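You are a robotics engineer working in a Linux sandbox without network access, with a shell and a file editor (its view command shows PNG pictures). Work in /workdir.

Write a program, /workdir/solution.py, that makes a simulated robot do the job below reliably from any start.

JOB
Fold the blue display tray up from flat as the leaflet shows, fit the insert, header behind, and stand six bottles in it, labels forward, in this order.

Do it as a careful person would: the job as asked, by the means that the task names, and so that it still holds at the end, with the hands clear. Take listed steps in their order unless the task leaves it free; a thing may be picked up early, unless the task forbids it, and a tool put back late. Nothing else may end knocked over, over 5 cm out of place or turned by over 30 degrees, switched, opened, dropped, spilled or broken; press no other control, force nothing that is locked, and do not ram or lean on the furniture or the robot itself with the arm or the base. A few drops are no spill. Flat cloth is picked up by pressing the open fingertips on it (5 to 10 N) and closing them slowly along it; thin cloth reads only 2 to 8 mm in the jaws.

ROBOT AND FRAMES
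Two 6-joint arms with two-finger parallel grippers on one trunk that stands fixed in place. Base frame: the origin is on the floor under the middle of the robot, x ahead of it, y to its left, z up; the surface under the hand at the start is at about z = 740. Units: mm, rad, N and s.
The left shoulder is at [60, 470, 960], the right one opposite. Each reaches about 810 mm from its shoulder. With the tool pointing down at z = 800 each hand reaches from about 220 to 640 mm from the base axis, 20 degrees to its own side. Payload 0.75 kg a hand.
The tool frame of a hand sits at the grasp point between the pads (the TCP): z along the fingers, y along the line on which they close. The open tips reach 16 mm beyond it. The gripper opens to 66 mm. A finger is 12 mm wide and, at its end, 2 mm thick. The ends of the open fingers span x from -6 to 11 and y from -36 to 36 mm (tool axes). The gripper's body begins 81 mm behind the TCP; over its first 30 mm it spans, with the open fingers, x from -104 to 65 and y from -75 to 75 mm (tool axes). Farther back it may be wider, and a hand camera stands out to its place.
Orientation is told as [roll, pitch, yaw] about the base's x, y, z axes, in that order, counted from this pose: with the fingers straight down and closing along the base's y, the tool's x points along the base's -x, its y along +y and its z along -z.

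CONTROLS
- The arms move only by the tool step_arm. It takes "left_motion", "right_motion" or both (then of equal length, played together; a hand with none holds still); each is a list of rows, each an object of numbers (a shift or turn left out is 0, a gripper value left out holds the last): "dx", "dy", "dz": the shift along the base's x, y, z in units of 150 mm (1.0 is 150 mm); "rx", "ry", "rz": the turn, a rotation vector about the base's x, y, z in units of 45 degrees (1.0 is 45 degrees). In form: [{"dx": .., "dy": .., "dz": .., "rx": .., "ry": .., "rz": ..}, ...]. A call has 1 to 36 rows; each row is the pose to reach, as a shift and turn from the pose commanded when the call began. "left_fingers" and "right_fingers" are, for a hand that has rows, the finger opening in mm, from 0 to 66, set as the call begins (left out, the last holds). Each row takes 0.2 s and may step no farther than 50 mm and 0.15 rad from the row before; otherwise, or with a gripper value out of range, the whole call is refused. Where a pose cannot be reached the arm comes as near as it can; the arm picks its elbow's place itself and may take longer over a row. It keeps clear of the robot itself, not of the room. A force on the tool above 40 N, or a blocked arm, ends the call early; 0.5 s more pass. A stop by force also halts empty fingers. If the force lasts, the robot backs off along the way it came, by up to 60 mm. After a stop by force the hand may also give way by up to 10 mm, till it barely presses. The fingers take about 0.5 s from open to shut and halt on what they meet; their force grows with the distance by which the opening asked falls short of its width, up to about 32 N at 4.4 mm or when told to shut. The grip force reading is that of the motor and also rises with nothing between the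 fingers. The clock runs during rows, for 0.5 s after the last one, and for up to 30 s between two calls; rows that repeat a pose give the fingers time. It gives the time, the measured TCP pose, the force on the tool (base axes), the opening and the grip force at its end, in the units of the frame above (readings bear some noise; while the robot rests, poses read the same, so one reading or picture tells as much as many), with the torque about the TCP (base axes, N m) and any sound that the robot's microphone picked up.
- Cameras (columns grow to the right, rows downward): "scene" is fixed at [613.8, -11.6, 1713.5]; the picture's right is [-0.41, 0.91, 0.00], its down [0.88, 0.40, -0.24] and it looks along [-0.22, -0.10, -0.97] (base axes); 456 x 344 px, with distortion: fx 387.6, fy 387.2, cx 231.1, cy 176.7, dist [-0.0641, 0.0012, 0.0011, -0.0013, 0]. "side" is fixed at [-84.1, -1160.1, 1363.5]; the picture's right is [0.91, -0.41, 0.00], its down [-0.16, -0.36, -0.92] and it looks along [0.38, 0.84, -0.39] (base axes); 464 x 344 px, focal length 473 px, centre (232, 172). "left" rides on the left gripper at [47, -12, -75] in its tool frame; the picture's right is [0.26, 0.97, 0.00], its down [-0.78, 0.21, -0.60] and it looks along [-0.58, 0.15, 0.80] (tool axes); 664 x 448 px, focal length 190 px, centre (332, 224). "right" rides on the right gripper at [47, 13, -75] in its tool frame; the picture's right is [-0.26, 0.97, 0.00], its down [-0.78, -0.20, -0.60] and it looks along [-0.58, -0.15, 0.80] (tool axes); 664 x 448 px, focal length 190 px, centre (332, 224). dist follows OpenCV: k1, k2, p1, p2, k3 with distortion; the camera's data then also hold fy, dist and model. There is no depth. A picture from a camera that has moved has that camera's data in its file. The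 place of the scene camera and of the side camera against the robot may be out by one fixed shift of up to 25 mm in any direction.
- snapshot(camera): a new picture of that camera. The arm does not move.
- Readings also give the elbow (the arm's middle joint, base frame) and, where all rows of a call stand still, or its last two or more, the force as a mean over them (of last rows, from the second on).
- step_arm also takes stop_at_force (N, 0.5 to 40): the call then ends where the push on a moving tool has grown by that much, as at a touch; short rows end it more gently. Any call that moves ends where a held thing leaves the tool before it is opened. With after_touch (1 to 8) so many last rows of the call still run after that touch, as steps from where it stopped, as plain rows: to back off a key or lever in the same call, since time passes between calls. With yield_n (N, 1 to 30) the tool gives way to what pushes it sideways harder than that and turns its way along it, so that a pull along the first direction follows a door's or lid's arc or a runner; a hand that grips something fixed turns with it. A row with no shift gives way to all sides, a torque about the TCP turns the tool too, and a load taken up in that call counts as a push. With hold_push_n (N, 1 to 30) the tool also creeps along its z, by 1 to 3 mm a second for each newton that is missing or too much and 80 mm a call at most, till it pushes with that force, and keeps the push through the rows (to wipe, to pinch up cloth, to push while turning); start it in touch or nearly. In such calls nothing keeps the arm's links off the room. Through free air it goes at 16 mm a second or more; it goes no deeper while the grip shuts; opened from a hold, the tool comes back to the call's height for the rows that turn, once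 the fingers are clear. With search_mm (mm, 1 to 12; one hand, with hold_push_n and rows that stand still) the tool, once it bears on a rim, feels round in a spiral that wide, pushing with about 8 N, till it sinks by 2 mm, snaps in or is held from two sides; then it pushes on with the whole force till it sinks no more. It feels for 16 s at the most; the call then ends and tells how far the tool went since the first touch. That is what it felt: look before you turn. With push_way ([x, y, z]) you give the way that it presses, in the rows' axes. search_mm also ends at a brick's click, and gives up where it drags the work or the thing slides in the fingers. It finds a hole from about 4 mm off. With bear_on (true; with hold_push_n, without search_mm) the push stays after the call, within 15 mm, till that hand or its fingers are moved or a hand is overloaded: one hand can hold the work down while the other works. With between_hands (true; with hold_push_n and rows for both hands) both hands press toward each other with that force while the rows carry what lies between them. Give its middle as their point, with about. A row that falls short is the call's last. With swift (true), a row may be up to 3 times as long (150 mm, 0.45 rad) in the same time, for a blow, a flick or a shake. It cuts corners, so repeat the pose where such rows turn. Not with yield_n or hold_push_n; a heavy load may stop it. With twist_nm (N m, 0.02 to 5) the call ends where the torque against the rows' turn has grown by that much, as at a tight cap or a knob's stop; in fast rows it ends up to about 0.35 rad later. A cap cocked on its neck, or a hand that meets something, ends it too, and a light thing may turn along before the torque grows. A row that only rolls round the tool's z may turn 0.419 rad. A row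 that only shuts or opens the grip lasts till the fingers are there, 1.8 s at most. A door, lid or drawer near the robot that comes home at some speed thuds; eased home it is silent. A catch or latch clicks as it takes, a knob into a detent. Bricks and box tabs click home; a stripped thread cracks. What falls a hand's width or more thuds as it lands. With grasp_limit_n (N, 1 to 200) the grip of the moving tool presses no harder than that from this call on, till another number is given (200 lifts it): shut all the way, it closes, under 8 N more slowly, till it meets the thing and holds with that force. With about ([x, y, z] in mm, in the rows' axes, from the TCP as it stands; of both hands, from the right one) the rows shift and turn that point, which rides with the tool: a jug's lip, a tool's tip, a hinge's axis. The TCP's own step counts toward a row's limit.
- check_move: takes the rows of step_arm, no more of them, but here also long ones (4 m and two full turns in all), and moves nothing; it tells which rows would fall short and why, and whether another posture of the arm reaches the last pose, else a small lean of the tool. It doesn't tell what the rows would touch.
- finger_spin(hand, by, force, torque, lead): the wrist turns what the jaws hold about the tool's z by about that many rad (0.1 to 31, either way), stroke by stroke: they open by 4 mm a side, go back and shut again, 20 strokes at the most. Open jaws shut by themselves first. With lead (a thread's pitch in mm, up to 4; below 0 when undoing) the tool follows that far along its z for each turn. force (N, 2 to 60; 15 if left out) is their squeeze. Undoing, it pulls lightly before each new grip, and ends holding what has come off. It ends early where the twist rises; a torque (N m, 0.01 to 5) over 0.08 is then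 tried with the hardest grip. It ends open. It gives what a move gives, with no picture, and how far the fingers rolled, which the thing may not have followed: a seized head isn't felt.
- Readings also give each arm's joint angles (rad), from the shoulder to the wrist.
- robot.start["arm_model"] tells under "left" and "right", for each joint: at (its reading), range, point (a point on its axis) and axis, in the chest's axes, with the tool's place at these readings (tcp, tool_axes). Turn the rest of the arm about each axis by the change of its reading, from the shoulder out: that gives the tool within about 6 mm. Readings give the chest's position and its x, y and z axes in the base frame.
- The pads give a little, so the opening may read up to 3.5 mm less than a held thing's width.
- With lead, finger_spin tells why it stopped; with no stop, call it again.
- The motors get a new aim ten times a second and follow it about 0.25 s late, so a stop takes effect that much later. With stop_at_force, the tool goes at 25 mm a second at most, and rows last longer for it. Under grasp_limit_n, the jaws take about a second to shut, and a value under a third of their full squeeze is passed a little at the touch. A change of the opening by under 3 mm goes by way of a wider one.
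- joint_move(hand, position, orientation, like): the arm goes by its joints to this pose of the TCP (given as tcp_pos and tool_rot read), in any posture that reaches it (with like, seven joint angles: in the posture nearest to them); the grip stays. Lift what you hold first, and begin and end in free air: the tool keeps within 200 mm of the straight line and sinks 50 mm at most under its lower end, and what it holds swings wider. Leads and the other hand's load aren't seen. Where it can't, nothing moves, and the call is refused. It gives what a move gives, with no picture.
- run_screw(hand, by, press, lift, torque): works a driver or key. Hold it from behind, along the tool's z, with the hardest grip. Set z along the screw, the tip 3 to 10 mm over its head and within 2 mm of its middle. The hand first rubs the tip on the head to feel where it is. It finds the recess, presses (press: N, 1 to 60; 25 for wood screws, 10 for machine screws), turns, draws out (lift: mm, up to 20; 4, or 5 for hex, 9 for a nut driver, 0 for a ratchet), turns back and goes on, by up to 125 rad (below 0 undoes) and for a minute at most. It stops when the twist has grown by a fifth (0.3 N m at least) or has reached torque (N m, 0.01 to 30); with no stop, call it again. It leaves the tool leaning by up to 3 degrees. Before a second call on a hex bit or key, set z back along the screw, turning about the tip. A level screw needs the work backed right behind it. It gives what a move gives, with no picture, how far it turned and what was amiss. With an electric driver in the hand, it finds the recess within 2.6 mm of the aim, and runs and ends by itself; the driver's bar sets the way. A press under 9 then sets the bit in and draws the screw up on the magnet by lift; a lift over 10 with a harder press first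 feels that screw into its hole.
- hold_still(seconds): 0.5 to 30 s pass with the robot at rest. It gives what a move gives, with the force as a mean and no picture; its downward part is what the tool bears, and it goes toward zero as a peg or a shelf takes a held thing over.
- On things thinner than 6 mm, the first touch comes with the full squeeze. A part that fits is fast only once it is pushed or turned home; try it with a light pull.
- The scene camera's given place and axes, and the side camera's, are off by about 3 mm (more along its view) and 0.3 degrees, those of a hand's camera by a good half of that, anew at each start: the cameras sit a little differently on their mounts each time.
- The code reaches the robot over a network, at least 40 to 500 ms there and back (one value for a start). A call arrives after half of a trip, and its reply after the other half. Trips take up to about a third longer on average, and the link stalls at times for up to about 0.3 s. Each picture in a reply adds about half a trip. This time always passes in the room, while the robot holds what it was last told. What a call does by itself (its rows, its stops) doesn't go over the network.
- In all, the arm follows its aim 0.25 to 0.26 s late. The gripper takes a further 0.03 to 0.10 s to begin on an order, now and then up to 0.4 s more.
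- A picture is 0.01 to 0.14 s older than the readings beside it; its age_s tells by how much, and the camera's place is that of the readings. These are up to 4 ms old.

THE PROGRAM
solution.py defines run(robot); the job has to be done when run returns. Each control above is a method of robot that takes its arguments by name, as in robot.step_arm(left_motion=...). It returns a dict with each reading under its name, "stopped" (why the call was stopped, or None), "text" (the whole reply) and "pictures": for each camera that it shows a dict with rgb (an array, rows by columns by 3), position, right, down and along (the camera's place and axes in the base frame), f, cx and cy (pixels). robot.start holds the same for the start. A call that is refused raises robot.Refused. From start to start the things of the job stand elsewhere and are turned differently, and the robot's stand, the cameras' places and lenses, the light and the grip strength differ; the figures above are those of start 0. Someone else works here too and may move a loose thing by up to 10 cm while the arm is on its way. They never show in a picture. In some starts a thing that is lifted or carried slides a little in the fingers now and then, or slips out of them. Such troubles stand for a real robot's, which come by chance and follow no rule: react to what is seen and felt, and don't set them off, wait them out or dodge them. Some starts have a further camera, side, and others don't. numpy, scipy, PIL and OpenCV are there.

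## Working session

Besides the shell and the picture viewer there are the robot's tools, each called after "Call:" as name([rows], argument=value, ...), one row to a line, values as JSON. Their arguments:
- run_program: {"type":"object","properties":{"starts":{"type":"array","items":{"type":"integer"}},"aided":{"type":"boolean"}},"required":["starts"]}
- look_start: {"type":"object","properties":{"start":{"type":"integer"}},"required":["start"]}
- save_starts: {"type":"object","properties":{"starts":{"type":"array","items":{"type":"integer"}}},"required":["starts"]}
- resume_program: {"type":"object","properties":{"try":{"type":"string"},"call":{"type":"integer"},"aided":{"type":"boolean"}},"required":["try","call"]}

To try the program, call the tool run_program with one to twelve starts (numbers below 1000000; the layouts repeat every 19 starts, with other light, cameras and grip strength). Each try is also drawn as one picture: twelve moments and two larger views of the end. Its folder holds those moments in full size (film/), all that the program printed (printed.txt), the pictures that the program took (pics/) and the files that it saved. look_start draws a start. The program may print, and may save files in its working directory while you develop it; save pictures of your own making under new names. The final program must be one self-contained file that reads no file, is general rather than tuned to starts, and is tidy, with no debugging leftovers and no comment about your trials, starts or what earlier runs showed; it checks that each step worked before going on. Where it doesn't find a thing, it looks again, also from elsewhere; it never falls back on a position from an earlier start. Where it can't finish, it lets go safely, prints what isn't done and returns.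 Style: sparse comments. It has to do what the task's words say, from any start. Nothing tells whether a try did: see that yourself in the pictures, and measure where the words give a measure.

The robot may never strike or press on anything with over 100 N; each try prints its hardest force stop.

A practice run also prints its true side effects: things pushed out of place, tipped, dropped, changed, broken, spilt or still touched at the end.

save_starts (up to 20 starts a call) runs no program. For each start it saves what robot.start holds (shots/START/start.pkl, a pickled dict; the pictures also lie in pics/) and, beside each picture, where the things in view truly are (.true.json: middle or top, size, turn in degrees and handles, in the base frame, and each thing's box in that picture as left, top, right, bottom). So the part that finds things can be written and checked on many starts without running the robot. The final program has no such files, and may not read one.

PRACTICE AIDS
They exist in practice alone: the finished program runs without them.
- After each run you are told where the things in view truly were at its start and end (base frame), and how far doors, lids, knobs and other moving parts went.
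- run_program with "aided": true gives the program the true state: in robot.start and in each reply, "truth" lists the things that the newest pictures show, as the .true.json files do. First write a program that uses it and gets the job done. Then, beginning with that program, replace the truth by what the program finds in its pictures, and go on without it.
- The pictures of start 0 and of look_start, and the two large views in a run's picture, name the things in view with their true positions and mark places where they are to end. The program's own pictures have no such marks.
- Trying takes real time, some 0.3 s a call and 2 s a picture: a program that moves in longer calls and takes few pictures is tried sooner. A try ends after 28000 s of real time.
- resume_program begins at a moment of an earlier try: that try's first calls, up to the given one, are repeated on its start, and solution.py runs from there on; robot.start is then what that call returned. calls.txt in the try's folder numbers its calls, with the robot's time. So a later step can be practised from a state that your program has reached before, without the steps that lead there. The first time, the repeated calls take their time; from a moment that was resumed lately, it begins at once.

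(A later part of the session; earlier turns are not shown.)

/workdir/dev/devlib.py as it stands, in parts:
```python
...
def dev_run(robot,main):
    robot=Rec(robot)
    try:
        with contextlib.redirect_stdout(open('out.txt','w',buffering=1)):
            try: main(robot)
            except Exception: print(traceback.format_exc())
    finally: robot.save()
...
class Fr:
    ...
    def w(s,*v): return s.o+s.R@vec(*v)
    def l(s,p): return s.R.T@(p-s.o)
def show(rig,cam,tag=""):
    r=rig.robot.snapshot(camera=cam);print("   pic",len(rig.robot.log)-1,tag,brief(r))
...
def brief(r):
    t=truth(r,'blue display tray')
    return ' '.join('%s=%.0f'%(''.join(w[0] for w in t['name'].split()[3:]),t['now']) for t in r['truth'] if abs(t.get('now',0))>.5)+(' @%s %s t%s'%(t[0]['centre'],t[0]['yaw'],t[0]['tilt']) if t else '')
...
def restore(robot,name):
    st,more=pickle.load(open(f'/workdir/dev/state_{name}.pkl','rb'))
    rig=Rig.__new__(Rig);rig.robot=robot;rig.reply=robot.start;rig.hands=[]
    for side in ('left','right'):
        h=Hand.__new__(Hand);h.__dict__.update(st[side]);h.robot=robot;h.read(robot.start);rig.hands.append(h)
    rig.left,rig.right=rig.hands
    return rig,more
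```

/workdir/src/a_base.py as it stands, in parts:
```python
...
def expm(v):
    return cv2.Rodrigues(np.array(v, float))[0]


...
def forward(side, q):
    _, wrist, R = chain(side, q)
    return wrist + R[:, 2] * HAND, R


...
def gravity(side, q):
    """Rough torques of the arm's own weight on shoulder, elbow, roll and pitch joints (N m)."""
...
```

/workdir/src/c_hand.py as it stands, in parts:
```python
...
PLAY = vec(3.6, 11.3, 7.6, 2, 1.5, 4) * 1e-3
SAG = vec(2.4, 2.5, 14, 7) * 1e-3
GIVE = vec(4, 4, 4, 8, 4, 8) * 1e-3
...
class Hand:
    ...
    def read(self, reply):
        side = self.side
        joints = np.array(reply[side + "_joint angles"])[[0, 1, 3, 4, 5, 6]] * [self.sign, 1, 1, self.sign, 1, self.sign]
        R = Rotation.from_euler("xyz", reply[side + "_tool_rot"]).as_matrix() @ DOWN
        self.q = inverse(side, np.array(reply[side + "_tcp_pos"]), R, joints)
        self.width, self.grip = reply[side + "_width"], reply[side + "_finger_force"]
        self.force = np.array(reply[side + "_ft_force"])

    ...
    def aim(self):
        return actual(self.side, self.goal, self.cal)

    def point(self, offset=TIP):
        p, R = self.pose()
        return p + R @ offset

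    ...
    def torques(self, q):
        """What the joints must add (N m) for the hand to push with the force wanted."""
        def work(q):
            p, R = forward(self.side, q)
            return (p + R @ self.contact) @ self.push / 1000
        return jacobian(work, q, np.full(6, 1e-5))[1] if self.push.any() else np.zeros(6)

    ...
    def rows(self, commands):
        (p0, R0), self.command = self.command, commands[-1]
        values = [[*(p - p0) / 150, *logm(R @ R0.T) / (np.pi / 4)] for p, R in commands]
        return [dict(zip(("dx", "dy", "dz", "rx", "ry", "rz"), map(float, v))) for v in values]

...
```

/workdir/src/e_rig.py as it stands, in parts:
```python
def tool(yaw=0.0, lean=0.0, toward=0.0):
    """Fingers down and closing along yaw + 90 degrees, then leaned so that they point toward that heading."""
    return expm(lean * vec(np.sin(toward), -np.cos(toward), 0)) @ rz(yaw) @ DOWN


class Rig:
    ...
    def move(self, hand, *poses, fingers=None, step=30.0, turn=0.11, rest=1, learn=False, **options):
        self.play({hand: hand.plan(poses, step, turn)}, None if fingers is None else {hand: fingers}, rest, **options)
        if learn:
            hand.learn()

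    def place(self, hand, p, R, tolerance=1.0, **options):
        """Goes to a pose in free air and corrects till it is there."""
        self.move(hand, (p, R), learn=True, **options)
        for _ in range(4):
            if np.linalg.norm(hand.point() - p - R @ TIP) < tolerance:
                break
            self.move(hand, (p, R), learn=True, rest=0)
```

```bash
cd /workdir; cat src/c_hand.py src/d_tray.py src/e_rig.py
```

```text
# ---------------------------------------------------------------- hands

PLAY = vec(3.6, 11.3, 7.6, 2, 1.5, 4) * 1e-3
SAG = vec(2.4, 2.5, 14, 7) * 1e-3
GIVE = vec(4, 4, 4, 8, 4, 8) * 1e-3


def pieces(a, b, step, turn):
    return int(np.ceil(max(1, np.linalg.norm(b[0] - a[0]) / step, np.linalg.norm(logm(b[1] @ a[1].T)) / turn)))


def between(a, b, n):
    spin = logm(b[1] @ a[1].T)
    return [(a[0] + (b[0] - a[0]) * k / n, expm(spin * k / n) @ a[1]) for k in range(1, n + 1)]


class Hand:
    """One arm. Poses are true poses; friction and sag in the joints are made up for."""

    def __init__(self, robot, side):
        self.robot, self.side = robot, side
        self.sign = 1 if side == "right" else -1
        self.cal = np.zeros(len(CAL_SD))
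        self.q = None
        self.read(robot.start)
        p, R = forward(side, self.q - np.r_[0, SAG * gravity(side, self.q), 0])
        self.command, self.goal = (p, DOWN if np.linalg.norm(logm(R @ DOWN.T)) < 0.04 else R), self.q.copy()
        self.shift, self.way = np.zeros(3), np.zeros(6)
        self.push, self.contact = np.zeros(3), TIP
        self.mount = fit_mount(robot.start["pictures"][side], side, self.width)

    def read(self, reply):
        side = self.side
        joints = np.array(reply[side + "_joint angles"])[[0, 1, 3, 4, 5, 6]] * [self.sign, 1, 1, self.sign, 1, self.sign]
        R = Rotation.from_euler("xyz", reply[side + "_tool_rot"]).as_matrix() @ DOWN
        self.q = inverse(side, np.array(reply[side + "_tcp_pos"]), R, joints)
        self.width, self.grip = reply[side + "_width"], reply[side + "_finger_force"]
        self.force = np.array(reply[side + "_ft_force"])

    def pose(self):
        return actual(self.side, self.q, self.cal)

    def aim(self):
        return actual(self.side, self.goal, self.cal)

    def point(self, offset=TIP):
        p, R = self.pose()
        return p + R @ offset

    def joints(self, p, R, near=None):
        """The joint readings at which the tool is truly at this pose."""
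        q = inverse(self.side, p, R, near)
        for _ in range(4):
            (pr, Rr), (pa, Ra) = forward(self.side, q), actual(self.side, q, self.cal)
            q = inverse(self.side, pr + p - pa, R @ Ra.T @ Rr, q)
        return q

    def reaches(self, p, R, margin=0.05):
        return in_range(self.joints(p, R), margin)

    def plan(self, poses, step=30.0, turn=0.12):
        """Joint goals along straight lines through the poses."""
        last, goals = self.aim(), [self.goal]
        for pose in poses:
            for p, R in between(last, pose, pieces(last, pose, step, turn)):
                goals.append(self.joints(p, R, goals[-1]))
                if not in_range(goals[-1], -0.03):
                    raise Failed(f"the {self.side} arm cannot reach {np.round(p)}")
            last = pose
        return goals[1:]

    def torques(self, q):
        """What the joints must add (N m) for the hand to push with the force wanted."""
        def work(q):
            p, R = forward(self.side, q)
            return (p + R @ self.contact) @ self.push / 1000
        return jacobian(work, q, np.full(6, 1e-5))[1] if self.push.any() else np.zeros(6)

    def lead(self, q, share=1.0):
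        """The command for a joint goal; each joint is led by its sag and by its friction's dead band."""
        self.way = np.clip(self.way + (q - self.goal) / 0.001, -1, 1)
        self.goal, torque = q, self.torques(q)
        loaded = np.minimum(abs(torque) / 0.5, 1)
        self.way = self.way * (1 - loaded) + np.sign(torque) * loaded
        led = q + self.way * PLAY * share + torque * GIVE
        led[1:5] -= SAG * gravity(self.side, q)
        p, R = forward(self.side, np.clip(led, Q_LOW, Q_HIGH))
        return p + self.shift, R

    def rows(self, commands):
        (p0, R0), self.command = self.command, commands[-1]
        values = [[*(p - p0) / 150, *logm(R @ R0.T) / (np.pi / 4)] for p, R in commands]
        return [dict(zip(("dx", "dy", "dz", "rx", "ry", "rz"), map(float, v))) for v in values]

    def learn(self, focus=TIP):
        """Takes what the hand, at rest in free air, still lacks of its goal as a lasting offset."""
        p, R = self.aim()
        lack = p + R @ focus - self.point(focus)
        if np.linalg.norm(lack) < 25:
            self.shift, self.goal = self.shift + lack, self.joints(p - lack, R, self.goal)

    def resync(self):
        """After a stop the command is the measured pose."""
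        self.command, self.goal, self.way = forward(self.side, self.q), self.q.copy(), np.zeros(6)

    def look(self):
        pic = self.robot.snapshot(camera=self.side)["pictures"][self.side]
        view = View(pic, *self.camera(self.q, self.cal))
        view.hand, view.q, view.free = self, self.q.copy(), finger_mask(view, self.mount, self.width)
        return view

    def camera(self, q, cal):
        p, R = actual(self.side, q, cal)
        return p + R @ self.mount[0], R @ self.mount[1]


# ---------------------------------------------------------------- the flat blank

BLANK_EDGES = [((0, 106), (88, 106)), ((90, 104.4), (118.3, 102.55)), ((118.3, 102.55), (143.5, 88.5)),
               ((143.5, 88.5), (143.5, 65.2)), ((141, 56.7), (189.1, 53.6)), ((189.1, 53.6), (189.1, 43)),
               ((189.1, 20), (189.1, 0))]


def blank_outline(step=4.0):
    points, normals = [], []
    for a, b in np.array(BLANK_EDGES, float):
        t = unit(b - a)
        for s in np.arange(2, np.linalg.norm(b - a) - 1.5, step):
            for flip in ((1, 1), (1, -1), (-1, 1), (-1, -1)):
                points.append([*(a + t * s) * flip, CARD])
                normals.append([*vec(-t[1], t[0]) * flip, 0])
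    return np.array(points), np.array(normals)


def blue_edges(view, X, N, T, reach, p=None, R=None):
    """Where blue card ends near the points X, searching along N: pixels, their normals, which were found."""
    u = view.project(X, p, R)
    t = view.project(X + T * 0.5, p, R) - u
    n = np.c_[t[:, 1], -t[:, 0]] / (np.linalg.norm(t, axis=1)[:, None] + 1e-9)
    n *= np.sign(((view.project(X + N * 0.5, p, R) - u) * n).sum(1))[:, None]
    line = u[:, None] + n[:, None] * np.arange(-reach - 3, reach + 3.1, 0.5)[:, None]
    blue, red, free = (view.sample(i, line) for i in (view.blueness(), view.soft[..., 0], view.free))
    rise = red[:, 7:-5] - red[:, 5:-7]
    score = rise * ((blue[:, :-12] > 0.2) & (blue[:, 12:] < blue[:, :-12] - 0.12) & (red[:, 12:] > 60)
                    & (free[:, :-12] > 0.9) & (free[:, 12:] > 0.9))
    return u + n * (0.5 * peak(score, rise) - reach)[:, None], n, score.max(1) > 6


def sight_blank(view, pose, reaches=(30, 20, 12, 8, 5, 4, 3, 3)):
    """The camera's pose in the frame of the flat blank, with its information matrix and the share of edge found."""
    X, N = blank_outline()
    T, spin = np.cross(N, UP), rz(pose[2])
    p, R = spin.T @ (view.p - [*pose[:2], TABLE]), spin.T @ view.R
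    x = np.zeros(6)
    for reach in reaches:
        pc, Rc = p + x[:3], expm(x[3:]) @ R
        P = X - np.outer(((pc - X) * N).sum(1) > 0, [0, 0, 0.9])
        goal, n, ok = blue_edges(view, P, N, T, reach, pc, Rc)
        ok &= (P - pc) @ Rc[:, 2] > 20
        if ok.sum() < 30:
            return None
        x, r, info = robust_fit(lambda x: ((view.project(P[ok], p + x[:3], expm(x[3:]) @ R) - goal[ok]) * n[ok]).sum(1),
                                x, [0.01] * 3 + [1e-5] * 3, vec(25, 25, 25, 0.12, 0.12, 0.12), reach / 5, 1.0)
    shown = (view.sample(view.free, view.project(X, pc, Rc)) > 0.9) & ((X - pc) @ Rc[:, 2] > 20)
    return p + x[:3], expm(x[3:]) @ R, info, (abs(r) < 1).sum() / max(shown.sum(), 1)


def calibrate(hands, sightings, poses):
    """Fits both arms' errors and the blank's poses to all sightings (view, index of the pose, result)."""
    n = len(CAL_SD)
    floor = np.diag(np.r_[[0.3] * 3, [0.0012] * 3] ** 2)
    weights = [np.linalg.cholesky(np.linalg.inv(np.linalg.inv(s[2] + np.eye(6) * 1e-4) + floor)).T for _, _, s in sightings]

    def residual(x):
        out = [x[:2 * n] / np.tile(CAL_SD, 2), (x[2 * n:] - np.ravel(poses)) / 100]
        for (view, k, (ps, Rs, _, _)), W in zip(sightings, weights):
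            i = hands.index(view.hand)
            p, R = view.hand.camera(view.q, x[i * n:i * n + n])
            pose = x[2 * n + 3 * k:]
            spin = rz(pose[2])
            out.append(W @ np.r_[spin.T @ (p - [*pose[:2], TABLE]) - ps, logm(spin.T @ R @ Rs.T)])
        return np.concatenate(out)

    x = np.r_[hands[0].cal, hands[1].cal, np.ravel(poses)]
    for _ in range(3):
        r, J = jacobian(residual, x, np.full(len(x), 1e-5))
        x = x - np.linalg.lstsq(J, r, rcond=None)[0]
    hands[0].cal, hands[1].cal = x[:n], x[n:2 * n]
    return list(x[2 * n:].reshape(-1, 3)), residual(x)[2 * n + 3 * len(poses):].reshape(-1, 6)


def tool(yaw=0.0, lean=0.0, toward=0.0):
    """Fingers down and closing along yaw + 90 degrees, then leaned so that they point toward that heading."""
    return expm(lean * vec(np.sin(toward), -np.cos(toward), 0)) @ rz(yaw) @ DOWN


class Rig:
    def __init__(self, robot):
        self.robot = robot
        self.left, self.right = self.hands = [Hand(robot, "left"), Hand(robot, "right")]
        self.reply = robot.start

    def play(self, goals, fingers=None, rest=1, lead=1.0, **options):
        """Runs lists of joint goals, given by hand, together."""
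        count = max(len(g) for g in goals.values()) + rest
        commands, last = {hand: [] for hand in goals}, {hand: hand.command for hand in goals}
        for k in range(count):
            new = {hand: hand.lead(g[k] if k < len(g) else hand.goal, lead) for hand, g in goals.items()}
            parts = max(pieces(last[hand], new[hand], 48, 0.14) for hand in goals)
            for hand in goals:
                commands[hand] += between(last[hand], new[hand], parts)
            last = new
        for first in range(0, len(commands[hand]), 36):
            args = dict(options)
            for hand in goals:
                args[hand.side + "_motion"] = hand.rows(commands[hand][first:first + 36])
                if fingers and hand in fingers:
                    args[hand.side + "_fingers"] = float(fingers[hand])
            self.reply = self.robot.step_arm(**args)
            for hand in self.hands:
                hand.read(self.reply)
            if self.reply["stopped"]:
                for hand in goals:
                    hand.resync()
                break
        return self.reply

    def move(self, hand, *poses, fingers=None, step=30.0, turn=0.11, rest=1, learn=False, **options):
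        self.play({hand: hand.plan(poses, step, turn)}, None if fingers is None else {hand: fingers}, rest, **options)
        if learn:
            hand.learn()

    def place(self, hand, p, R, tolerance=1.0, **options):
        """Goes to a pose in free air and corrects till it is there."""
        self.move(hand, (p, R), learn=True, **options)
        for _ in range(4):
            if np.linalg.norm(hand.point() - p - R @ TIP) < tolerance:
                break
            self.move(hand, (p, R), learn=True, rest=0)
```

```bash
cd /workdir; cat dev/devlib.py dev/fold1.py; cat solution.py
```

```text
import pickle,glob,sys,os,contextlib,traceback,time
exec(''.join(open(f).read() for f in sorted(glob.glob('/workdir/src/*.py'))))
np.set_printoptions(suppress=True,precision=1,linewidth=170)
class Rec:
    def __init__(s,robot):
        s.robot=robot;s.start=robot.start;s.Refused=robot.Refused;s.log=[('start',{},robot.start,None)];s.tag=None;s.last=robot.start
    def __getattr__(s,name):
        f=getattr(s.robot,name)
        def g(**kw):
            r=f(**kw); s.log.append((name,kw,r,s.tag));s.last=r
            if name!='snapshot':
                ex=[l for l in r['text'].split('\n') if l and not l.startswith(('left_','right_','time','chest','left joints','right joints','stops so far'))]
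                if ex or r['stopped']: print('   !!',len(s.log)-1,r['stopped'],[e[:230] for e in ex])
                if 'out of reach' in r['text']: raise RuntimeError('reach')
            return r
        return g
    def save(s): pickle.dump(s.log,open('log.pkl','wb'))
def truth(r,name): return [t for t in r['truth'] if t['name']==name]
def angles(r):
    return ' '.join('%s=%.0f'%(''.join(w[0] for w in t['name'].split()[3:]),t['now']) for t in r['truth'] if 'now' in t)
def tray_truth(r):
    t=truth(r,'blue display tray')[0];yaw=t['yaw']-180 if t['yaw']>0 else t['yaw']
    return vec(*t['centre'][:2],rad(yaw))
def dev_run(robot,main):
    robot=Rec(robot)
    try:
        with contextlib.redirect_stdout(open('out.txt','w',buffering=1)):
            try: main(robot)
            except Exception: print(traceback.format_exc())
    finally: robot.save()
def dev_cal(rig,key):
    f=f'/workdir/dev/cal{key}.pkl';L,R=rig.hands
    if os.path.exists(f):
        L.cal,R.cal,pose=pickle.load(open(f,'rb'));return pose
    pose=tray_truth(rig.robot.start);c=vec(*pose[:2],TABLE);S=[]
    for h,views in ((R,[((-30,-20,150),0,0,0),((-10,-40,110),.9,.5,.8),((0,-50,110),-.5,.5,.3),((-20,-60,90),1.6,.6,1.6),((10,0,120),.2,.4,2.4)]),
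                    (L,[((-50,170,200),-.8,.5,-1.),((-40,120,160),-.3,.8,-1.2),((-30,60,130),-1.4,.8,-.9),((-20,30,110),-.9,.9,-1.),((-60,150,190),-2,.5,-1.4)])):
        home=h.pose()
        for d,yaw,lean,tw in views:
            if not h.reaches(c+d,tool(yaw,lean,tw)): print('unreach',d);continue
            rig.move(h,(c+d,tool(yaw,lean,tw)),rest=2,learn=True);v=h.look();s=sight_blank(v,pose)
            if s is None or s[3]<.6: print('bad view',s and s[3]);continue
            S.append((v,0,s));(pose,),res=calibrate(rig.hands,S,[pose]);print(h.side,round(s[3],2),pose,np.degrees(pose[2]),np.abs(res).max(1),h.shift)
        rig.move(h,(vec(330,-330*h.sign,1000),DOWN))
    pickle.dump((L.cal,R.cal,pose),open(f,'wb'));return pose
class Fr:
    def __init__(s,pose): s.R=rz(pose[2]);s.o=vec(*pose[:2],TABLE);s.yaw=pose[2]
    def w(s,*v): return s.o+s.R@vec(*v)
    def l(s,p): return s.R.T@(p-s.o)
def show(rig,cam,tag=""):
    r=rig.robot.snapshot(camera=cam);print("   pic",len(rig.robot.log)-1,tag,brief(r))
def show_(rig,cam,tag=""):
    r=rig.robot.snapshot(camera=cam);t=truth(r,'blue display tray')
    print('   pic',len(rig.robot.log)-1,tag,angles(r),t and (t[0]['centre'],t[0]['yaw'],t[0]['tilt']))

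def fingertip(s,w): return vec(4,s*w/2,16)
def rep(rig,F,h,tag=''):
    print(tag,'tips',F.l(h.point(fingertip(1,h.width))),F.l(h.point(fingertip(-1,h.width))),'w',h.width,h.grip,'F',F.R.T@h.force,brief(rig.reply))
def brief(r):
    t=truth(r,'blue display tray')
    return ' '.join('%s=%.0f'%(''.join(w[0] for w in t['name'].split()[3:]),t['now']) for t in r['truth'] if abs(t.get('now',0))>.5)+(' @%s %s t%s'%(t[0]['centre'],t[0]['yaw'],t[0]['tilt']) if t else '')
def sheet(path,ids=None,cam=None,scale=1,cols=3,crop=None):
    sys.path.insert(0,'/workdir/dev');from util import montage
    L=pickle.load(open(path+'/log.pkl','rb'));ims=[]
    for i,(n,kw,r,t) in enumerate(L):
        if n=='snapshot' and (ids is None or i in ids) and (cam is None or kw['camera']==cam):
            im=np.array(r['pictures'][kw['camera']]['rgb'])
            if crop: im=im[crop[1]:crop[3],crop[0]:crop[2]].copy()
            cv2.putText(im,str(i),(3,16),0,.55,(255,0,0),2);ims.append(im)
    montage(ims,cols,'/workdir/pics/sheet.png',scale)
def ang(r,name):
    t=truth(r,'blue display tray '+name)
    return t[0]['now'] if t else None
def refit(h,pose):
    v=h.look();s=sight_blank(v,pose)
    if s is None: return pose
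    M=v.R@s[1].T;yaw=np.arctan2(M[1,0],M[0,0])
    tip=h.point();local=s[0]+s[1]@v.R.T@(tip-v.p)
    print('   seen',len(h.robot.log)-1,round(s[3],2),'tip z %.2f read %.2f'%(local[2],tip[2]-TABLE),brief(h.robot.last))
    return vec(*(tip-rz(yaw)@local)[:2],yaw)
def keep(rig,name,**more):
    st={h.side:{k:v for k,v in h.__dict__.items() if k!='robot'} for h in rig.hands}
    pickle.dump((st,more),open(f'/workdir/dev/state_{name}.pkl','wb'));print('## state',name,'after call',len(rig.robot.log)-1)
def restore(robot,name):
    st,more=pickle.load(open(f'/workdir/dev/state_{name}.pkl','rb'))
    rig=Rig.__new__(Rig);rig.robot=robot;rig.reply=robot.start;rig.hands=[]
    for side in ('left','right'):
        h=Hand.__new__(Hand);h.__dict__.update(st[side]);h.robot=robot;h.read(robot.start);rig.hands.append(h)
    rig.left,rig.right=rig.hands
    return rig,more
def corner(s,w,side): return vec(4+5.1*side,s*w/2,16.15)
class Hinge:
    def __init__(S,rig,H,o,n,base,name):
        S.rig,S.H,S.o,S.n,S.base,S.name=rig,H,o,n,base,name;S.t=np.cross(n,UP)
        S.s=-int(np.sign(base[:,1]@n));S.side=np.sign(-base[2,0]+1e-6)
    def inner(S,u,z,roll,w):
        R=expm(S.t*roll)@S.base
        return S.o+S.n*u+UP*(z+2.4*max(np.sin(roll),0))-R@corner(S.s,w,S.side),R
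    def outer(S,u,z,roll,w):
        R=expm(S.t*roll)@S.base
        return S.o+S.n*u+UP*z-R@corner(-S.s,w,S.side),R
    def about(S,roll,depth,u=0,z=0):
        R=expm(S.t*roll)@S.base
        return S.o+UP*(.8+z)+S.n*u+expm(S.t*roll)@UP*depth-R@corner(0,0,S.side),R
    def tips(S):
        P=[S.H.point(corner(k,S.H.width,S.side))-S.o for k in (S.s,-S.s)]
        return vec(P[0]@S.n,P[0][2],P[1]@S.n,P[1][2])
    def ang(S): return ang(S.rig.reply,S.name)
    def say(S,tag):
        T=truth(S.rig.reply,'blue display tray');T=T and T[0]
        print(tag,S.tips(),'w',S.H.width,S.H.grip,'F%.0f'%np.linalg.norm(S.H.force),S.ang(),T and (T['centre'][:2],T['yaw'],T['tilt']))
def lift(G,L,top=.62,verbose=False):
    rig,H=G.rig,G.H;a=66-L-2
    def at(roll,w,z=1.8): return G.inner(-a,z,roll,w)
    def span(r): return a*np.cos(r)+np.sqrt(L*L-(a*np.sin(r))**2)-a-L
    def close():
        rig.move(H,at(-.028,66),rest=0)
        rig.move(H,at(-.028,64),fingers=56,grasp_limit_n=9,rest=4);return H.width,G.tips()[3]
    rig.move(H,at(-.028,66,15),fingers=66,learn=True,grasp_limit_n=200)
    for k in range(5):
        rig.place(H,*at(-.028,66,5));H.contact=corner(G.s,66,G.side);H.push=vec(0,0,-13)
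        w,z0=close();log=[G.ang(),w]
        rig.move(H,at(.035,w),turn=.04,rest=0);log+=[G.ang()];r=.035
        for i in range(4):
            over=G.tips()[3]-z0-1.5
            if over<.35: break
            r-=over/64;rig.move(H,at(r,w),rest=0);log+=[G.ang()]
        rig.move(H,at(r,66),fingers=66,grasp_limit_n=200,rest=0);log+=['free',G.ang()]
        w,z0=close()
        rig.move(H,*[at(r,w+span(r)) for r in (.1,.2,.3)],turn=.05);r=.3;log+=['roll',G.ang()]
        ok=H.grip>2.5
        if ok:
            rig.move(H,*[at(r,w+span(r)) for r in np.linspace(.3,top,4)[1:]],turn=.05,fingers=50,grasp_limit_n=8);r=top;log+=[G.ang()]
        H.push=vec(0,0,0);rig.move(H,at(r,H.width,3),rest=0);rig.move(H,at(r,66,9),fingers=66,grasp_limit_n=200,rest=0)
        print('lift',log,'left',G.ang())
        if ok: return True
        rig.move(H,at(0,66,9))
    raise Failed('lift')
def wall_hinge(rig,H,sy,x,pitch):
    F=Fr(tray_truth(rig.reply));base=expm(np.cross(UP,F.R[:,0])*pitch)@tool(F.yaw+np.pi)
    return Hinge(rig,H,F.w(x,58.45*sy,0),F.R[:,1]*sy,base,'front wall' if sy<0 else 'back wall')
def hook(G,th,L=47.55,lean=.5):
    rig,H=G.rig,G.H;e=L*vec(np.cos(th),np.sin(th))
    rig.move(H,G.outer(e[0]+20,35,-lean,40),fingers=40,learn=True)
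    rig.move(H,G.outer(e[0]+6,4,-lean,40),learn=True)
    u=e[0]-(e[1]-4)*np.tan(lean)-1
    rig.move(H,G.outer(u,4,-lean,40),rest=0)
    rig.move(H,G.outer(u,4,-lean,22),fingers=22,rest=0)
    rig.move(H,G.outer(u,7,-lean,8),fingers=0,grasp_limit_n=20,rest=5);G.say('hooked')
def grab(G,th,r=25,w=36):
    rig,H=G.rig,G.H;roll=max(th-np.pi/2,-.4);R=expm(G.t*roll)@G.base
    P=G.o+UP*.8+r*(G.n*np.cos(th)+UP*np.sin(th))
    rig.move(H,(P-R[:,2]*40-R@corner(0,0,G.side),R),fingers=w,learn=True,grasp_limit_n=200)
    rig.move(H,(P-R@corner(0,0,G.side),R))
    rig.move(H,(P-R@corner(0,0,G.side),R),fingers=0,grasp_limit_n=25,rest=4)
    return roll,(P-G.o)@G.n+r*np.sin(roll)
def release(G,w=40):
    rig,H=G.rig,G.H;p,R=H.aim()
    rig.move(H,(p,R),fingers=w,grasp_limit_n=200,rest=0);rig.move(H,(p-R[:,2]*40,R))
def lift2(G,L,top=.62,hold=0):
    rig,H=G.rig,G.H;a=66-L-2.5
    def at(roll,w,z=1.8): return G.inner(-a,z,roll,w)
    def span(r): return a*np.cos(r)+np.sqrt(L*L-(a*np.sin(r))**2)-a-L
    rig.move(H,at(-.028,66,15),fingers=66,learn=True,grasp_limit_n=200)
    for k in range(5):
        rig.place(H,*at(-.028,66,5));H.contact=corner(G.s,66,G.side);H.push=vec(0,0,-14)
        rig.move(H,at(-.028,66),rest=0)
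        rig.move(H,at(-.028,64),fingers=55,grasp_limit_n=10,rest=4);w=H.width;log=[G.ang(),w,H.grip]
        H.push=vec(0,0,-24);rig.move(H,at(.02,w),grasp_limit_n=17,rest=1);log+=['|',G.ang(),H.width,H.grip];w=H.width
        rig.move(H,*[at(r,w+span(r)) for r in (.1,.2,.3)],turn=.05);r=.3;log+=['|',G.ang(),H.width,H.grip]
        ok=H.grip>2.5
        if ok:
            H.push=vec(0,0,-20)
            rig.move(H,*[at(r,w+span(r)) for r in np.linspace(.3,top,4)[1:]],turn=.05,fingers=48,grasp_limit_n=14,rest=1+hold);r=top;log+=['|',G.ang(),H.width,H.grip]
        H.push=vec(0,0,0);rig.move(H,at(r,H.width,3),rest=0);rig.move(H,at(r,66,9),at(r,66,40),fingers=66,grasp_limit_n=200,rest=0)
        print('lift',log,'left',G.ang())
        if ok: return True
        rig.move(H,at(0,66,20))
    raise Failed('lift')
def long_wall(rig,H,sy,pitch):
    G=wall_hinge(rig,H,sy,60,.25);rig.move(H,G.inner(-16,80,0,66),fingers=66);lift2(G,47.55,hold=10);show(rig,'left')
    G=wall_hinge(rig,H,sy,65,pitch);rig.move(H,G.inner(-16,60,0,66));hook(G,rad(G.ang()))
    u=G.tips()[2]-22;d=33
    rig.move(H,*[G.about(r,d,u) for r in np.linspace(-.5,.9,8)],turn=.09,grasp_limit_n=200,fingers=0,rest=20);G.say('bent')
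    rig.move(H,*[G.about(r,d,u) for r in np.linspace(.9,0,4)]);release(G);G.say('rest')
def hold(rig,H,F,end):
    R=tool(F.yaw if end>0 else F.yaw+np.pi,.6,F.yaw if end>0 else F.yaw+np.pi)
    c=corner(0,0,np.sign(-R[2,0]));at=lambda z,roll=0:(F.w(-55*end,0,z)-expm(F.R[:,0]*roll)@R@c,expm(F.R[:,0]*roll)@R)
    rig.move(H,at(90),fingers=60,grasp_limit_n=200);rig.move(H,at(8),learn=True);H.contact=c;H.push=vec(0,0,-18);roll=0
    for k in range(3):
        rig.move(H,at(1.8,roll));P=[F.l(H.point(c+vec(0,s*30,0))) for s in (1,-1)];err=(P[0][2]-P[1][2])/(P[0][1]-P[1][1])
        if abs(err)<.004: break
        roll-=1.3*err
    print('hold',k,P)
def unhold(rig,H):
    H.push=vec(0,0,0);p,R=H.aim();rig.move(H,(p+UP*8,R),(p+UP*90,R))
def ear(rig,H,F,end,sy,top=147):
    R=tool(F.yaw+np.pi/2,.15,F.yaw+(np.pi if end>0 else 0))
    def at(deg,z=16,off=0):
        a=rad(deg);d=vec(np.cos(a)*end,-sy*np.sin(a),0);m=vec(-np.sin(a)*end,-sy*np.cos(a),0)
        return F.w(*(vec(88.6*end,58.45*sy,z)+40*d-(9.5*abs(m).sum()+off)*m))-R@TIP,R
    name=('right' if end>0 else 'left')+(' front' if sy<0 else ' back');wall=name.split()[1]+' wall';name+=' ear';log=[]
    rig.move(H,at(0,70,14),fingers=0,grasp_limit_n=200,learn=True);rig.move(H,at(0,16,14),rest=0)
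    for seq,rest in (((0,15,30,45),0),((60,75,90),0),((105,120,135,top),20),((130,110,90,70),0)):
        rig.move(H,*[at(a) for a in seq],rest=rest);log.append((ang(rig.reply,name),ang(rig.reply,wall)))
    rig.move(H,at(70,70));print(name,log,brief(rig.reply))
def end_wall(rig,H,F,end):
    name='right' if end>0 else 'left'
    G=Hinge(rig,H,F.w(140.4*end,0,0),F.R[:,0]*end,tool(F.yaw+np.pi/2,.1,F.yaw+np.pi/2),name+' inner wall')
    def say(t): print(t,G.tips()+vec(140.4,0,140.4,0),H.width,H.grip,'F',(F.R.T@H.force)[::2],[ang(rig.reply,name+k) for k in (' outer wall',' wall top',' inner wall')],[ang(rig.reply,k) for k in (name+' front ear',name+' back ear','front wall','back wall')])
    rig.move(H,G.inner(-16,70,0,66),fingers=66);lift2(G,48.7,.55,10);say('lifted')
    G.base=tool(F.yaw+np.pi/2)
    def I(x,z,l,w): return G.inner(x-140.4,z,-l,w)
    def O(x,z,l,w): return G.outer(x-140.4,z,-l,w)
    rig.move(H,I(200,45,.3,0),I(200,25,.75,0),fingers=0,learn=True);rig.place(H,*I(196,5,.75,0))
    rig.move(H,I(181,5,.75,0),I(166,30,.75,0),step=10);say('a')
    rig.move(H,I(145,50,.75,0),I(120,63,.75,0),step=10);say('b');show(rig,rig.hands[end<0].side)
    rig.move(H,I(120,63,.75,20),fingers=20,rest=0);rig.move(H,I(110,65,.75,40),fingers=40,rest=0)
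    rig.move(H,I(97,66,.75,40),I(80,63,.75,40),step=10);say('c')
    rig.move(H,O(93,31,.75,40),step=10);say('d')
    rig.move(H,O(92.5,30,.5,40),O(92.5,26,.2,40),turn=.07);say('e');show(rig,rig.hands[end<0].side)
    rig.move(H,O(92.5,20,0,32),fingers=32,turn=.07);say('f')
    rig.move(H,O(92.5,16,0,20),fingers=20);say('g')
    rig.move(H,O(92,14,0,7),fingers=0,rest=4);say('h');show(rig,rig.hands[end<0].side)
    rig.move(H,O(100,14,0,25),fingers=25,rest=0);rig.move(H,O(100,80,0,25));say('done')
exec(open('/workdir/dev/devlib.py').read());exec(open('/workdir/dev/fold1.py').read())
def run(robot): dev_run(robot,main)
def main(robot):
    rig,m=restore(robot,'a');Lh,H=rig.hands;pose=m['pose']
    rig.move(Lh,(vec(390,150,960),tool(-np.pi/2,.5,-np.pi/2)));show(rig,'left')
    long_wall(rig,H,1,.45);show(rig,'left')
    long_wall(rig,H,-1,.2);rig.move(H,(vec(400,-250,900),tool(0)));show(rig,'left');keep(rig,'d')
    F=Fr(tray_truth(rig.reply));hold(rig,Lh,F,1)
    ear(rig,H,F,1,-1);ear(rig,H,F,1,1);show(rig,'left');keep(rig,'e')
    F=Fr(tray_truth(rig.reply));end_wall(rig,H,F,1);unhold(rig,Lh);show(rig,'right')
```

View /workdir/start0/pics/000_scene.png

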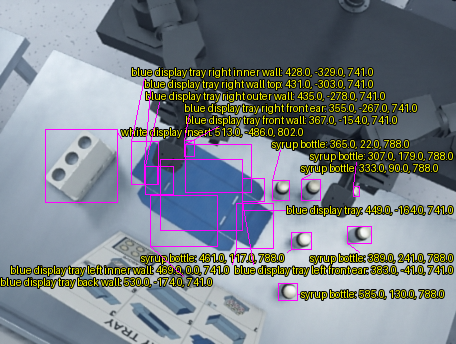

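```bash
cd /workdir; ls runs | tail -30; cat o; cat sheet; ls pics | head -50; cat shots/3/pics/*scene.true.json 2>/dev/null | head -c 3000; nproc; free -g
```

```text
002_start0
003_start0
004_start0
005_start3
006_start16
006_start3
006_start8
007_start3
008_start3
009_start3
010_start3
011_start3
012_start3
013_start3
014_start3
015_start3
016_start3
017_start3
018_start3
019_start3
020_start3
021_start3
022_start3
023_start3
024_start3
025_start3
026_start3
027_start3
#!/bin/bash
for d in $(ls -d /workdir/runs/$(ls /workdir/runs | tail -1 | cut -c1-3)_*); do echo "== $d"; cut -c1-${W:-200} $d/out.txt; done
#!/usr/bin/env python3
exec(open('/workdir/dev/devlib.py').read())
import argparse
a=argparse.ArgumentParser();a.add_argument('ids',nargs='*',type=int);a.add_argument('-r');a.add_argument('-s',type=float,default=1);a.add_argument('-c',type=int,default=3);a.add_argument('-x');a.add_argument('-m');a=a.parse_args()
d=sorted(glob.glob('/workdir/runs/'+(a.r or '')+'*'))[-1]
sheet(d,a.ids or None,a.m,a.s,a.c,a.x and eval(a.x))
a.png
all_left.png
all_right.png
all_scene.png
all_side.png
sheet.png
{"time_s": 0.0, "things": [{"name": "blue display tray", "centre": [487.0, -71.0, 741.0], "size": [181.0, 117.0, 2.0], "yaw": -87.0, "tilt": 0, "foot_top_z": [740.0, 742.0], "box": [237, 128, 290, 168]}, {"name": "white display insert", "centre": [516.0, -433.0, 802.0], "size": [166.0, 111.0, 125.0], "yaw": 2.0, "tilt": 0, "foot_top_z": [740.0, 865.0], "box": [348, 96, 391, 155]}, {"name": "syrup bottle", "centre": [324.0, 217.0, 788.0], "size": [35.0, 35.0, 96.0], "yaw": -32.0, "tilt": 0, "foot_top_z": [740.0, 836.0], "box": [175, 194, 190, 208]}, {"name": "syrup bottle", "centre": [388.0, 225.0, 788.0], "size": [35.0, 35.0, 96.0], "yaw": -173.0, "tilt": 0, "foot_top_z": [740.0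, 836.0], "box": [174, 175, 186, 189]}, {"name": "syrup bottle", "centre": [580.0, 168.0, 788.0], "size": [35.0, 35.0, 96.0], "yaw": -96.0, "tilt": 0, "foot_top_z": [740.0, 836.0], "box": [186, 114, 200, 133]}, {"name": "syrup bottle", "centre": [357.0, 319.0, 788.0], "size": [35.0, 35.0, 96.0], "yaw": 163.0, "tilt": 0, "foot_top_z": [740.0, 836.0], "box": [141, 186, 158, 201]}, {"name": "syrup bottle", "centre": [515.0, 201.0, 788.0], "size": [35.0, 35.0, 96.0], "yaw": -149.0, "tilt": 0, "foot_top_z": [740.0, 836.0], "box": [177, 134, 191, 152]}, {"name": "syrup bottle", "centre": [532.0, 288.0, 788.0], "size": [35.0, 35.0, 96.0], "yaw": 38.0, "tilt": 0, "foot_top_z": [740.0, 836.0], "box": [151, 131, 165, 150]}, {"name": "blue display tray front wall", "centre": [404.0, -74.0, 741.0], "moves": "turns", "axis": [-0.05, 1.0, 0.0], "pivot": [428.0, -73.0, 741.0], "now": -0.0, "shut_open": [90.0, 0.0], "box": [243, 162, 284, 181]}, {"name": "blue display tray left front ear", "centre": [401.0, 39.0, 741.0], "handles": [[404.0, 61.0, 741.0]], "moves": "turns", "axis": [1.0, 0.05, 0.0], "pivot": [400.0, 14.0, 741.0], "now": -0.0, "shut_open": [90.0, 0.0], "box": [227, 169, 245, 182]}, {"name": "blue display tray right front ear", "centre": [411.0, -188.0, 741.0], "handles": [[416.0, -209.0, 741.0]], "moves": "turns", "axis": [-1.0, -0.05, 0.0], "pivot": [408.0, -163.0, 741.0], "now": 0.0, "shut_open": [90.0, 0.0]}, {"name": "blue display tray left inner wall", "centre": [479.0, 95.0, 741.0], "handles": [[478.0, 110.0, 741.0]], "moves": "turns", "axis": [1.0, 0.05, 0.0], "pivot": [480.0, 72.0, 741.0], "now": -0.0, "shut_open": [90.0, 0.0], "box": [209, 138, 227, 171]}, {"name": "blue display tray left outer wall", "centre": [481.0, 44.0, 741.0], "moves": "turns", "axis": [1.0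, 0.05, 0.0], "pivot": [482.0, 20.0, 741.0], "now": 0.0, "shut_open": [90.0, 0.0], "box": [223, 135, 243, 170]}, {"name": "blue display tray left wall top", "centre": [480.0, 70.0, 741.0], "moves": "turns", "axis": [1.0, 0.05, 0.0], "pivot": [480.0, 67.0, 741.0], "now": -0.0, "shut_open": [90.0, 0.0], "box": [222, 137, 228, 170]}, {"name": "blue display tray right outer wall", "centre": [492.0, -185.0, 741.0], "moves": "turns", "axis": [-1.0, -0.05, 0.0], "pivot": [491.0, -161.0, 741.0], "now": 0.0, "shut_o2
               total        used        free      shared  buff/cache   available
Mem:               3           0           3           0           0           3
Swap:              0           0           0
```

```bash
cd /workdir; python3 - <<'E'
s=open('src/c_hand.py').read()
old=s[s.index("    def lead("):s.index("    def rows(")]
new='''    def bear(self, force=(0, 0, 0), contact=None):
        """From the next move on, this point of the hand pushes with that force."""
        self.push, self.contact = np.array(force, float), self.contact if contact is None else contact
        self.loading = self.push.any()

    def lead(self, q):
        """The command for a joint goal; each joint is led by its sag and by its friction's dead band."""
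        torque = self.torques(q)
        if self.loading:
            loaded = np.minimum(abs(torque) / 0.5, 1)
            self.way = self.way * (1 - loaded) + np.sign(torque) * loaded
        else:
            self.way = np.clip(self.way + (q - self.goal) / 0.001, -1, 1)
        self.goal, self.loading = q, False
        led = q + self.way * PLAY + torque * GIVE
        led[1:5] -= SAG * gravity(self.side, q)
        p, R = forward(self.side, np.clip(led, Q_LOW, Q_HIGH))
        return p + self.shift, R

'''
s=s.replace(old,new).replace("self.push, self.contact = np.zeros(3), TIP","self.push, self.contact, self.loading = np.zeros(3), TIP, False")
open('src/c_hand.py','w').write(s)
s=open('src/e_rig.py').read()
s=s.replace("rest=1, lead=1.0, **options","rest=1, **options").replace("else hand.goal, lead)","else hand.goal)")
open('src/e_rig.py','w').write(s)
s=open('dev/devlib.py').read()
s=s.replace("h.robot=robot;h.read","h.robot=robot;h.loading=False;h.read")
open('dev/devlib.py','w').write(s)
E
cat > dev/fold2.py <<'E'
def corner(s,w,side): return vec(4+5.1*side,s*w/2,16.15)
class Hinge:
    def __init__(S,rig,H,o,n,base,name):
        S.rig,S.H,S.o,S.n,S.base,S.name=rig,H,o,n,base,name;S.t=np.cross(n,UP)
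        S.s=-int(np.sign(base[:,1]@n));S.side=np.sign(-base[2,0]+1e-6)
    def inner(S,u,z,roll,w):
        R=expm(S.t*roll)@S.base
        return S.o+S.n*u+UP*z-R@corner(S.s,w,S.side),R
    def outer(S,u,z,roll,w):
        R=expm(S.t*roll)@S.base
        return S.o+S.n*u+UP*z-R@corner(-S.s,w,S.side),R
    def tips(S):
        P=[S.H.point(corner(k,S.H.width,S.side))-S.o for k in (S.s,-S.s)]
        return vec(P[0]@S.n,P[0][2],P[1]@S.n,P[1][2])
    def ang(S): return ang(S.rig.reply,S.name)
    def say(S,tag):
        print(tag,S.tips()[2:],'w',S.H.width,'F',vec(S.H.force@S.n,S.H.force[2]),brief(S.rig.reply))
def hold(rig,H,F,end,X=55,Y=0,w=60,force=20,lean=.6,high=90):
    R=tool(F.yaw if end>0 else F.yaw+np.pi,lean,F.yaw if end>0 else F.yaw+np.pi)
    c=corner(0,0,np.sign(-R[2,0]));at=lambda z,roll=0:(F.w(-X*end,Y,z)-expm(F.R[:,0]*roll)@R@c,expm(F.R[:,0]*roll)@R)
    rig.move(H,at(high),fingers=w,grasp_limit_n=200);rig.move(H,at(8),learn=True);rig.move(H,at(1.8),rest=0);H.bear((0,0,-force),c);roll=0
    for k in range(3):
        rig.move(H,at(1.8,roll));P=[F.l(H.point(c+vec(0,s*w/2,0))) for s in (1,-1)];err=(P[0][2]-P[1][2])/(P[0][1]-P[1][1])
        if abs(err)<.004: break
        roll-=1.3*err;H.bear((0,0,-force),c)
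    print('hold',k,P)
def unhold(rig,H,up=90):
    H.bear();p,R=H.aim();rig.move(H,(p+UP*8,R),(p+UP*up,R))
def pry(G,L,N=8,top=40,roll=-.12,w=50,verbose=True):
    rig,H=G.rig,G.H
    rig.move(H,G.outer(L+4,40,roll,w),fingers=w,learn=True);rig.place(H,*G.outer(L+4,4,roll,w))
    c=corner(-G.s,w,G.side);z0=.3
    H.bear((0,0,-4),c);rig.move(H,G.outer(L+4,z0,roll,w),rest=0)
    if verbose:G.say('down')
    rig.move(H,G.outer(L,z0,roll,w),rest=0)
    H.bear(-G.n*N-UP*3,c);rig.move(H,G.outer(L,z0,roll,w),rest=0)
    if verbose:G.say('pushed')
    H.bear(-G.n*N,c);H.loading=False
    def arc(d): return G.outer(L*np.cos(rad(d)),z0+L*np.sin(rad(d)),roll,w)
    if verbose:
        for d in (6,12,20,30,top): rig.move(H,arc(d),step=4,rest=0);G.say(d)
    else:
        rig.move(H,*[arc(d) for d in np.linspace(0,top,9)[1:]],rest=2);G.say(top)
    H.bear();rig.move(H,G.outer(L+10,40,roll,w));G.say('left')
def wall_hinge(rig,H,F,sy,x,pitch):
    base=expm(np.cross(UP,F.R[:,0])*pitch)@tool(F.yaw+np.pi)
    return Hinge(rig,H,F.w(x,58.45*sy,0),F.R[:,1]*sy,base,'front wall' if sy<0 else 'back wall')
E
cat > solution.py <<'E'
exec(open('/workdir/dev/devlib.py').read());exec(open('/workdir/dev/fold2.py').read())
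def run(robot): dev_run(robot,main)
def main(robot):
    rig,m=restore(robot,'a');Lh,H=rig.hands;F=Fr(m['pose'])
    rig.move(H,(vec(400,-250,900),tool(np.pi/2)))
    hold(rig,Lh,F,1,X=25,Y=0,w=60);show(rig,'left')
    for sy in (1,-1):
        G=wall_hinge(rig,H,F,sy,50,.3);rig.move(H,G.outer(50,70,-.12,50),fingers=50);pry(G,47.55);show(rig,'left')
    G=Hinge(rig,H,F.w(140.4,0,0),F.R[:,0],tool(F.yaw+np.pi/2,.1,F.yaw+np.pi/2),'right inner wall')
    rig.move(H,G.outer(50,90,-.12,50));pry(G,48.7);show(rig,'left');show(rig,'scene')
E
```

```text
(no output)
```

Call:
resume_program(try="019_start3", call=11, aided=true)

```text
start 3: the program ran to its end; ended at 70 s after 51 calls; force stops 0; side effects: dp tray is still touched; picture: runs/028_start3/film.png
truly, at the start (base frame, mm): blue display tray middle [487.0, -71.0, 741.0], turned -87.0 degrees; white display insert middle [516.0, -433.0, 802.0], turned 2.0 degrees; syrup bottle middle [324.0, 217.0, 788.0], turned -32.0 degrees; syrup bottle middle [388.0, 225.0, 788.0], turned -173.0 degrees; syrup bottle middle [580.0, 168.0, 788.0], turned -96.0 degrees; syrup bottle middle [357.0, 319.0, 788.0], turned 163.0 degrees; syrup bottle middle [515.0, 201.0, 788.0], turned -149.0 degrees; syrup bottle middle [532.0, 288.0, 788.0], turned 38.0 degrees; blue display tray front wall middle [404.0, -74.0, 741.0], turned to -0.0 degrees (shut 90.0, open 0.0); blue display tray left front ear middle [401.0, 39.0, 741.0], turned to -0.0 degrees (shut 90.0, open 0.0); blue display tray right front ear middle [411.0, -188.0, 741.0], turned to 0.0 degrees (shut 90.0, open 0.0); blue display tray left inner wall middle [479.0, 95.0, 741.0], turned to -0.0 degrees (shut 90.0, open 0.0); blue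 display tray left outer wall middle [481.0, 44.0, 741.0], turned to 0.0 degrees (shut 90.0, open 0.0); blue display tray left wall top middle [480.0, 70.0, 741.0], turned to -0.0 degrees (shut 90.0, open 0.0); blue display tray right outer wall middle [492.0, -185.0, 741.0], turned to 0.0 degrees (shut 90.0, open 0.0); blue display tray right wall top middle [493.0, -211.0, 741.0], turned to -0.0 degrees (shut 90.0, open 0.0)
truly, at the end (base frame, mm): blue display tray middle [404.0, -94.0, 741.0], turned -92.0 degrees; white display insert middle [516.0, -433.0, 802.0], turned 2.0 degrees; syrup bottle middle [324.0, 217.0, 788.0], turned -32.0 degrees; syrup bottle middle [388.0, 225.0, 788.0], turned -173.0 degrees; syrup bottle middle [580.0, 168.0, 788.0], turned -96.0 degrees; syrup bottle middle [357.0, 319.0, 788.0], turned 163.0 degrees; syrup bottle middle [515.0, 201.0, 788.0], turned -149.0 degrees; syrup bottle middle [532.0, 288.0, 788.0], turned 38.0 degrees; blue display tray right inner wall middle [399.0, -260.0, 742.0], turned to 0.4 degrees (shut 90.0, open 0.0); blue display tray right wall top middle [400.0, -234.0, 742.0], turned to 0.5 degrees (shut 90.0, open 0.0); blue display tray back wall middle [486.0, -96.0, 741.0], turned to 0.1 degrees (shut 90.0, open 0.0); blue display tray front wall middle [322.0, -92.0, 741.0], turned to 0.9 degrees (shut 90.0, open 0.0); blue display tray right outer wall middle [401.0, -209.0, 741.0], turned to 0.7 degrees (shut 90.0, open 0.0); blue display tray left outer wall middle [407.0, 20.0, 741.0], turned to 0.2 degrees (shut 90.0, open 0.0); blue display tray right back ear middle [481.0, -210.0, 741.0], turned to 0.0 degrees (shut 90.0, open 0.0); blue display tray left wall top middle [408.0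, 46.0, 741.0], turned to -0.1 degrees (shut 90.0, open 0.0)
truly, parts that move: blue display tray front wall turns from 90 (shut) to 0 (open) degrees: -0 at the start, -0 to 0.9 on the way, 0.9 at the end; blue display tray left front ear turns from 90 (shut) to 0 (open) degrees: -0 at the start, -0 to 0.6 on the way, 0.5 at the end; blue display tray right front ear turns from 90 (shut) to 0 (open) degrees: 0 at the start, 0 to 0 on the way, 0 at the end; blue display tray left inner wall turns from 90 (shut) to 0 (open) degrees: -0 at the start, -0.1 to -0 on the way, -0.1 at the end; blue display tray left outer wall turns from 90 (shut) to 0 (open) degrees: 0 at the start, 0 to 0.2 on the way, 0.2 at the end; blue display tray left wall top turns from 90 (shut) to 0 (open) degrees: -0 at the start, -0.1 to -0 on the way, -0.1 at the end; blue display tray right outer wall turns from 90 (shut) to 0 (open) degrees: 0 at the start, 0 to 0.7 on the way, 0.7 at the end; blue display tray right wall top turns from 90 (shut) to 0 (open) degrees: -0 at the start, -0 to 0.5 on the way, 0.5 at the end
```

```bash
cd /workdir; ./o
```

```text
== /workdir/runs/028_start3
hold 0 [array([-24.3,  31. ,   1.4]), array([-24.2, -29. ,   1.3])]
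   pic 6  lfe=1 @[404.0, -94.0, 741.0] -92.0 t0
down [50.6  0.6] w 49.8 F [-2.2  7.4]  @[404.0, -94.0, 741.0] -92.0 t0
pushed [50.3  0.7] w 50.7 F [8.8 7.4]  @[404.0, -94.0, 741.0] -92.0 t0
6 [46.2  1.2] w 50.7 F [ 9.5 -2.3] bw=1 @[404.0, -94.0, 741.0] -92.0 t0
12 [45.9  5. ] w 51.0 F [ 7.7 -2.2] bw=6 @[404.0, -94.0, 741.0] -92.0 t0
20 [35.2  8.7] w 50.0 F [ 5.8 -2.3]  @[404.0, -94.0, 741.0] -92.0 t0
30 [33.9 16.5] w 50.0 F [ 5.5 -2.8]  @[404.0, -94.0, 741.0] -92.0 t0
40 [28.3 23.9] w 50.0 F [ 6.5 -1.9]  @[404.0, -94.0, 741.0] -92.0 t0
left [58.1 41.4] w 50.0 F [-5.7  1.1]  @[404.0, -94.0, 741.0] -92.0 t0
   pic 20   @[404.0, -94.0, 741.0] -92.0 t0
down [51.9  0.1] w 49.7 F [ 1.8 11.7]  @[404.0, -94.0, 741.0] -92.0 t0
pushed [46.9  0. ] w 50.6 F [5.3 3.8]  @[404.0, -94.0, 741.0] -92.0 t0
6 [39.7  9.4] w 50.1 F [ 0.1 -2.6] fw=1 @[404.0, -94.0, 741.0] -92.0 t0
12 [39.1 13.8] w 50.1 F [ 1.  -1.5] fw=1 @[404.0, -94.0, 741.0] -92.0 t0
20 [37.8 20.2] w 50.1 F [ 1.2 -3.5] fw=1 @[404.0, -94.0, 741.0] -92.0 t0
30 [33.6 28.3] w 50.1 F [ 0.6 -3.2] fw=1 @[404.0, -94.0, 741.0] -92.0 t0
40 [29.1 34.4] w 50.1 F [ 1.7 -3.1] fw=1 @[404.0, -94.0, 741.0] -92.0 t0
left [59.  40.3] w 50.1 F [-2.1 -1.7] fw=1 @[404.0, -94.0, 741.0] -92.0 t0
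   pic 35  fw=1 @[404.0, -94.0, 741.0] -92.0 t0
down [52.6  0.2] w 49.8 F [-0.6  4.1] fw=1 @[404.0, -94.0, 741.0] -92.0 t0
pushed [47.1  1.5] w 50.7 F [6.6 1.2] fw=1 @[404.0, -94.0, 741.0] -92.0 t0
6 [40.7 11. ] w 50.3 F [ 0.4 -2.6] row=1 fw=1 @[404.0, -94.0, 741.0] -92.0 t0
12 [40.5 14.9] w 50.3 F [ 0.4 -1. ] row=1 fw=1 @[404.0, -94.0, 741.0] -92.0 t0
20 [38.7 21. ] w 50.3 F [ 0.7 -3. ] row=1 fw=1 @[404.0, -94.0, 741.0] -92.0 t0
30 [35.3 28.8] w 50.3 F [ 0.9 -3.3] row=1 fw=1 @[404.0, -94.0, 741.0] -92.0 t0
40 [30.  36.8] w 50.3 F [ 1.3 -2. ] row=1 fw=1 @[404.0, -94.0, 741.0] -92.0 t0
left [59.8 43.2] w 50.3 F [-2.5 -1.3] fw=1 row=1 @[404.0, -94.0, 741.0] -92.0 t0
   pic 50  fw=1 row=1 @[404.0, -94.0, 741.0] -92.0 t0
   pic 51  fw=1 row=1 @[404.0, -94.0, 741.0] -92.0 t0
```

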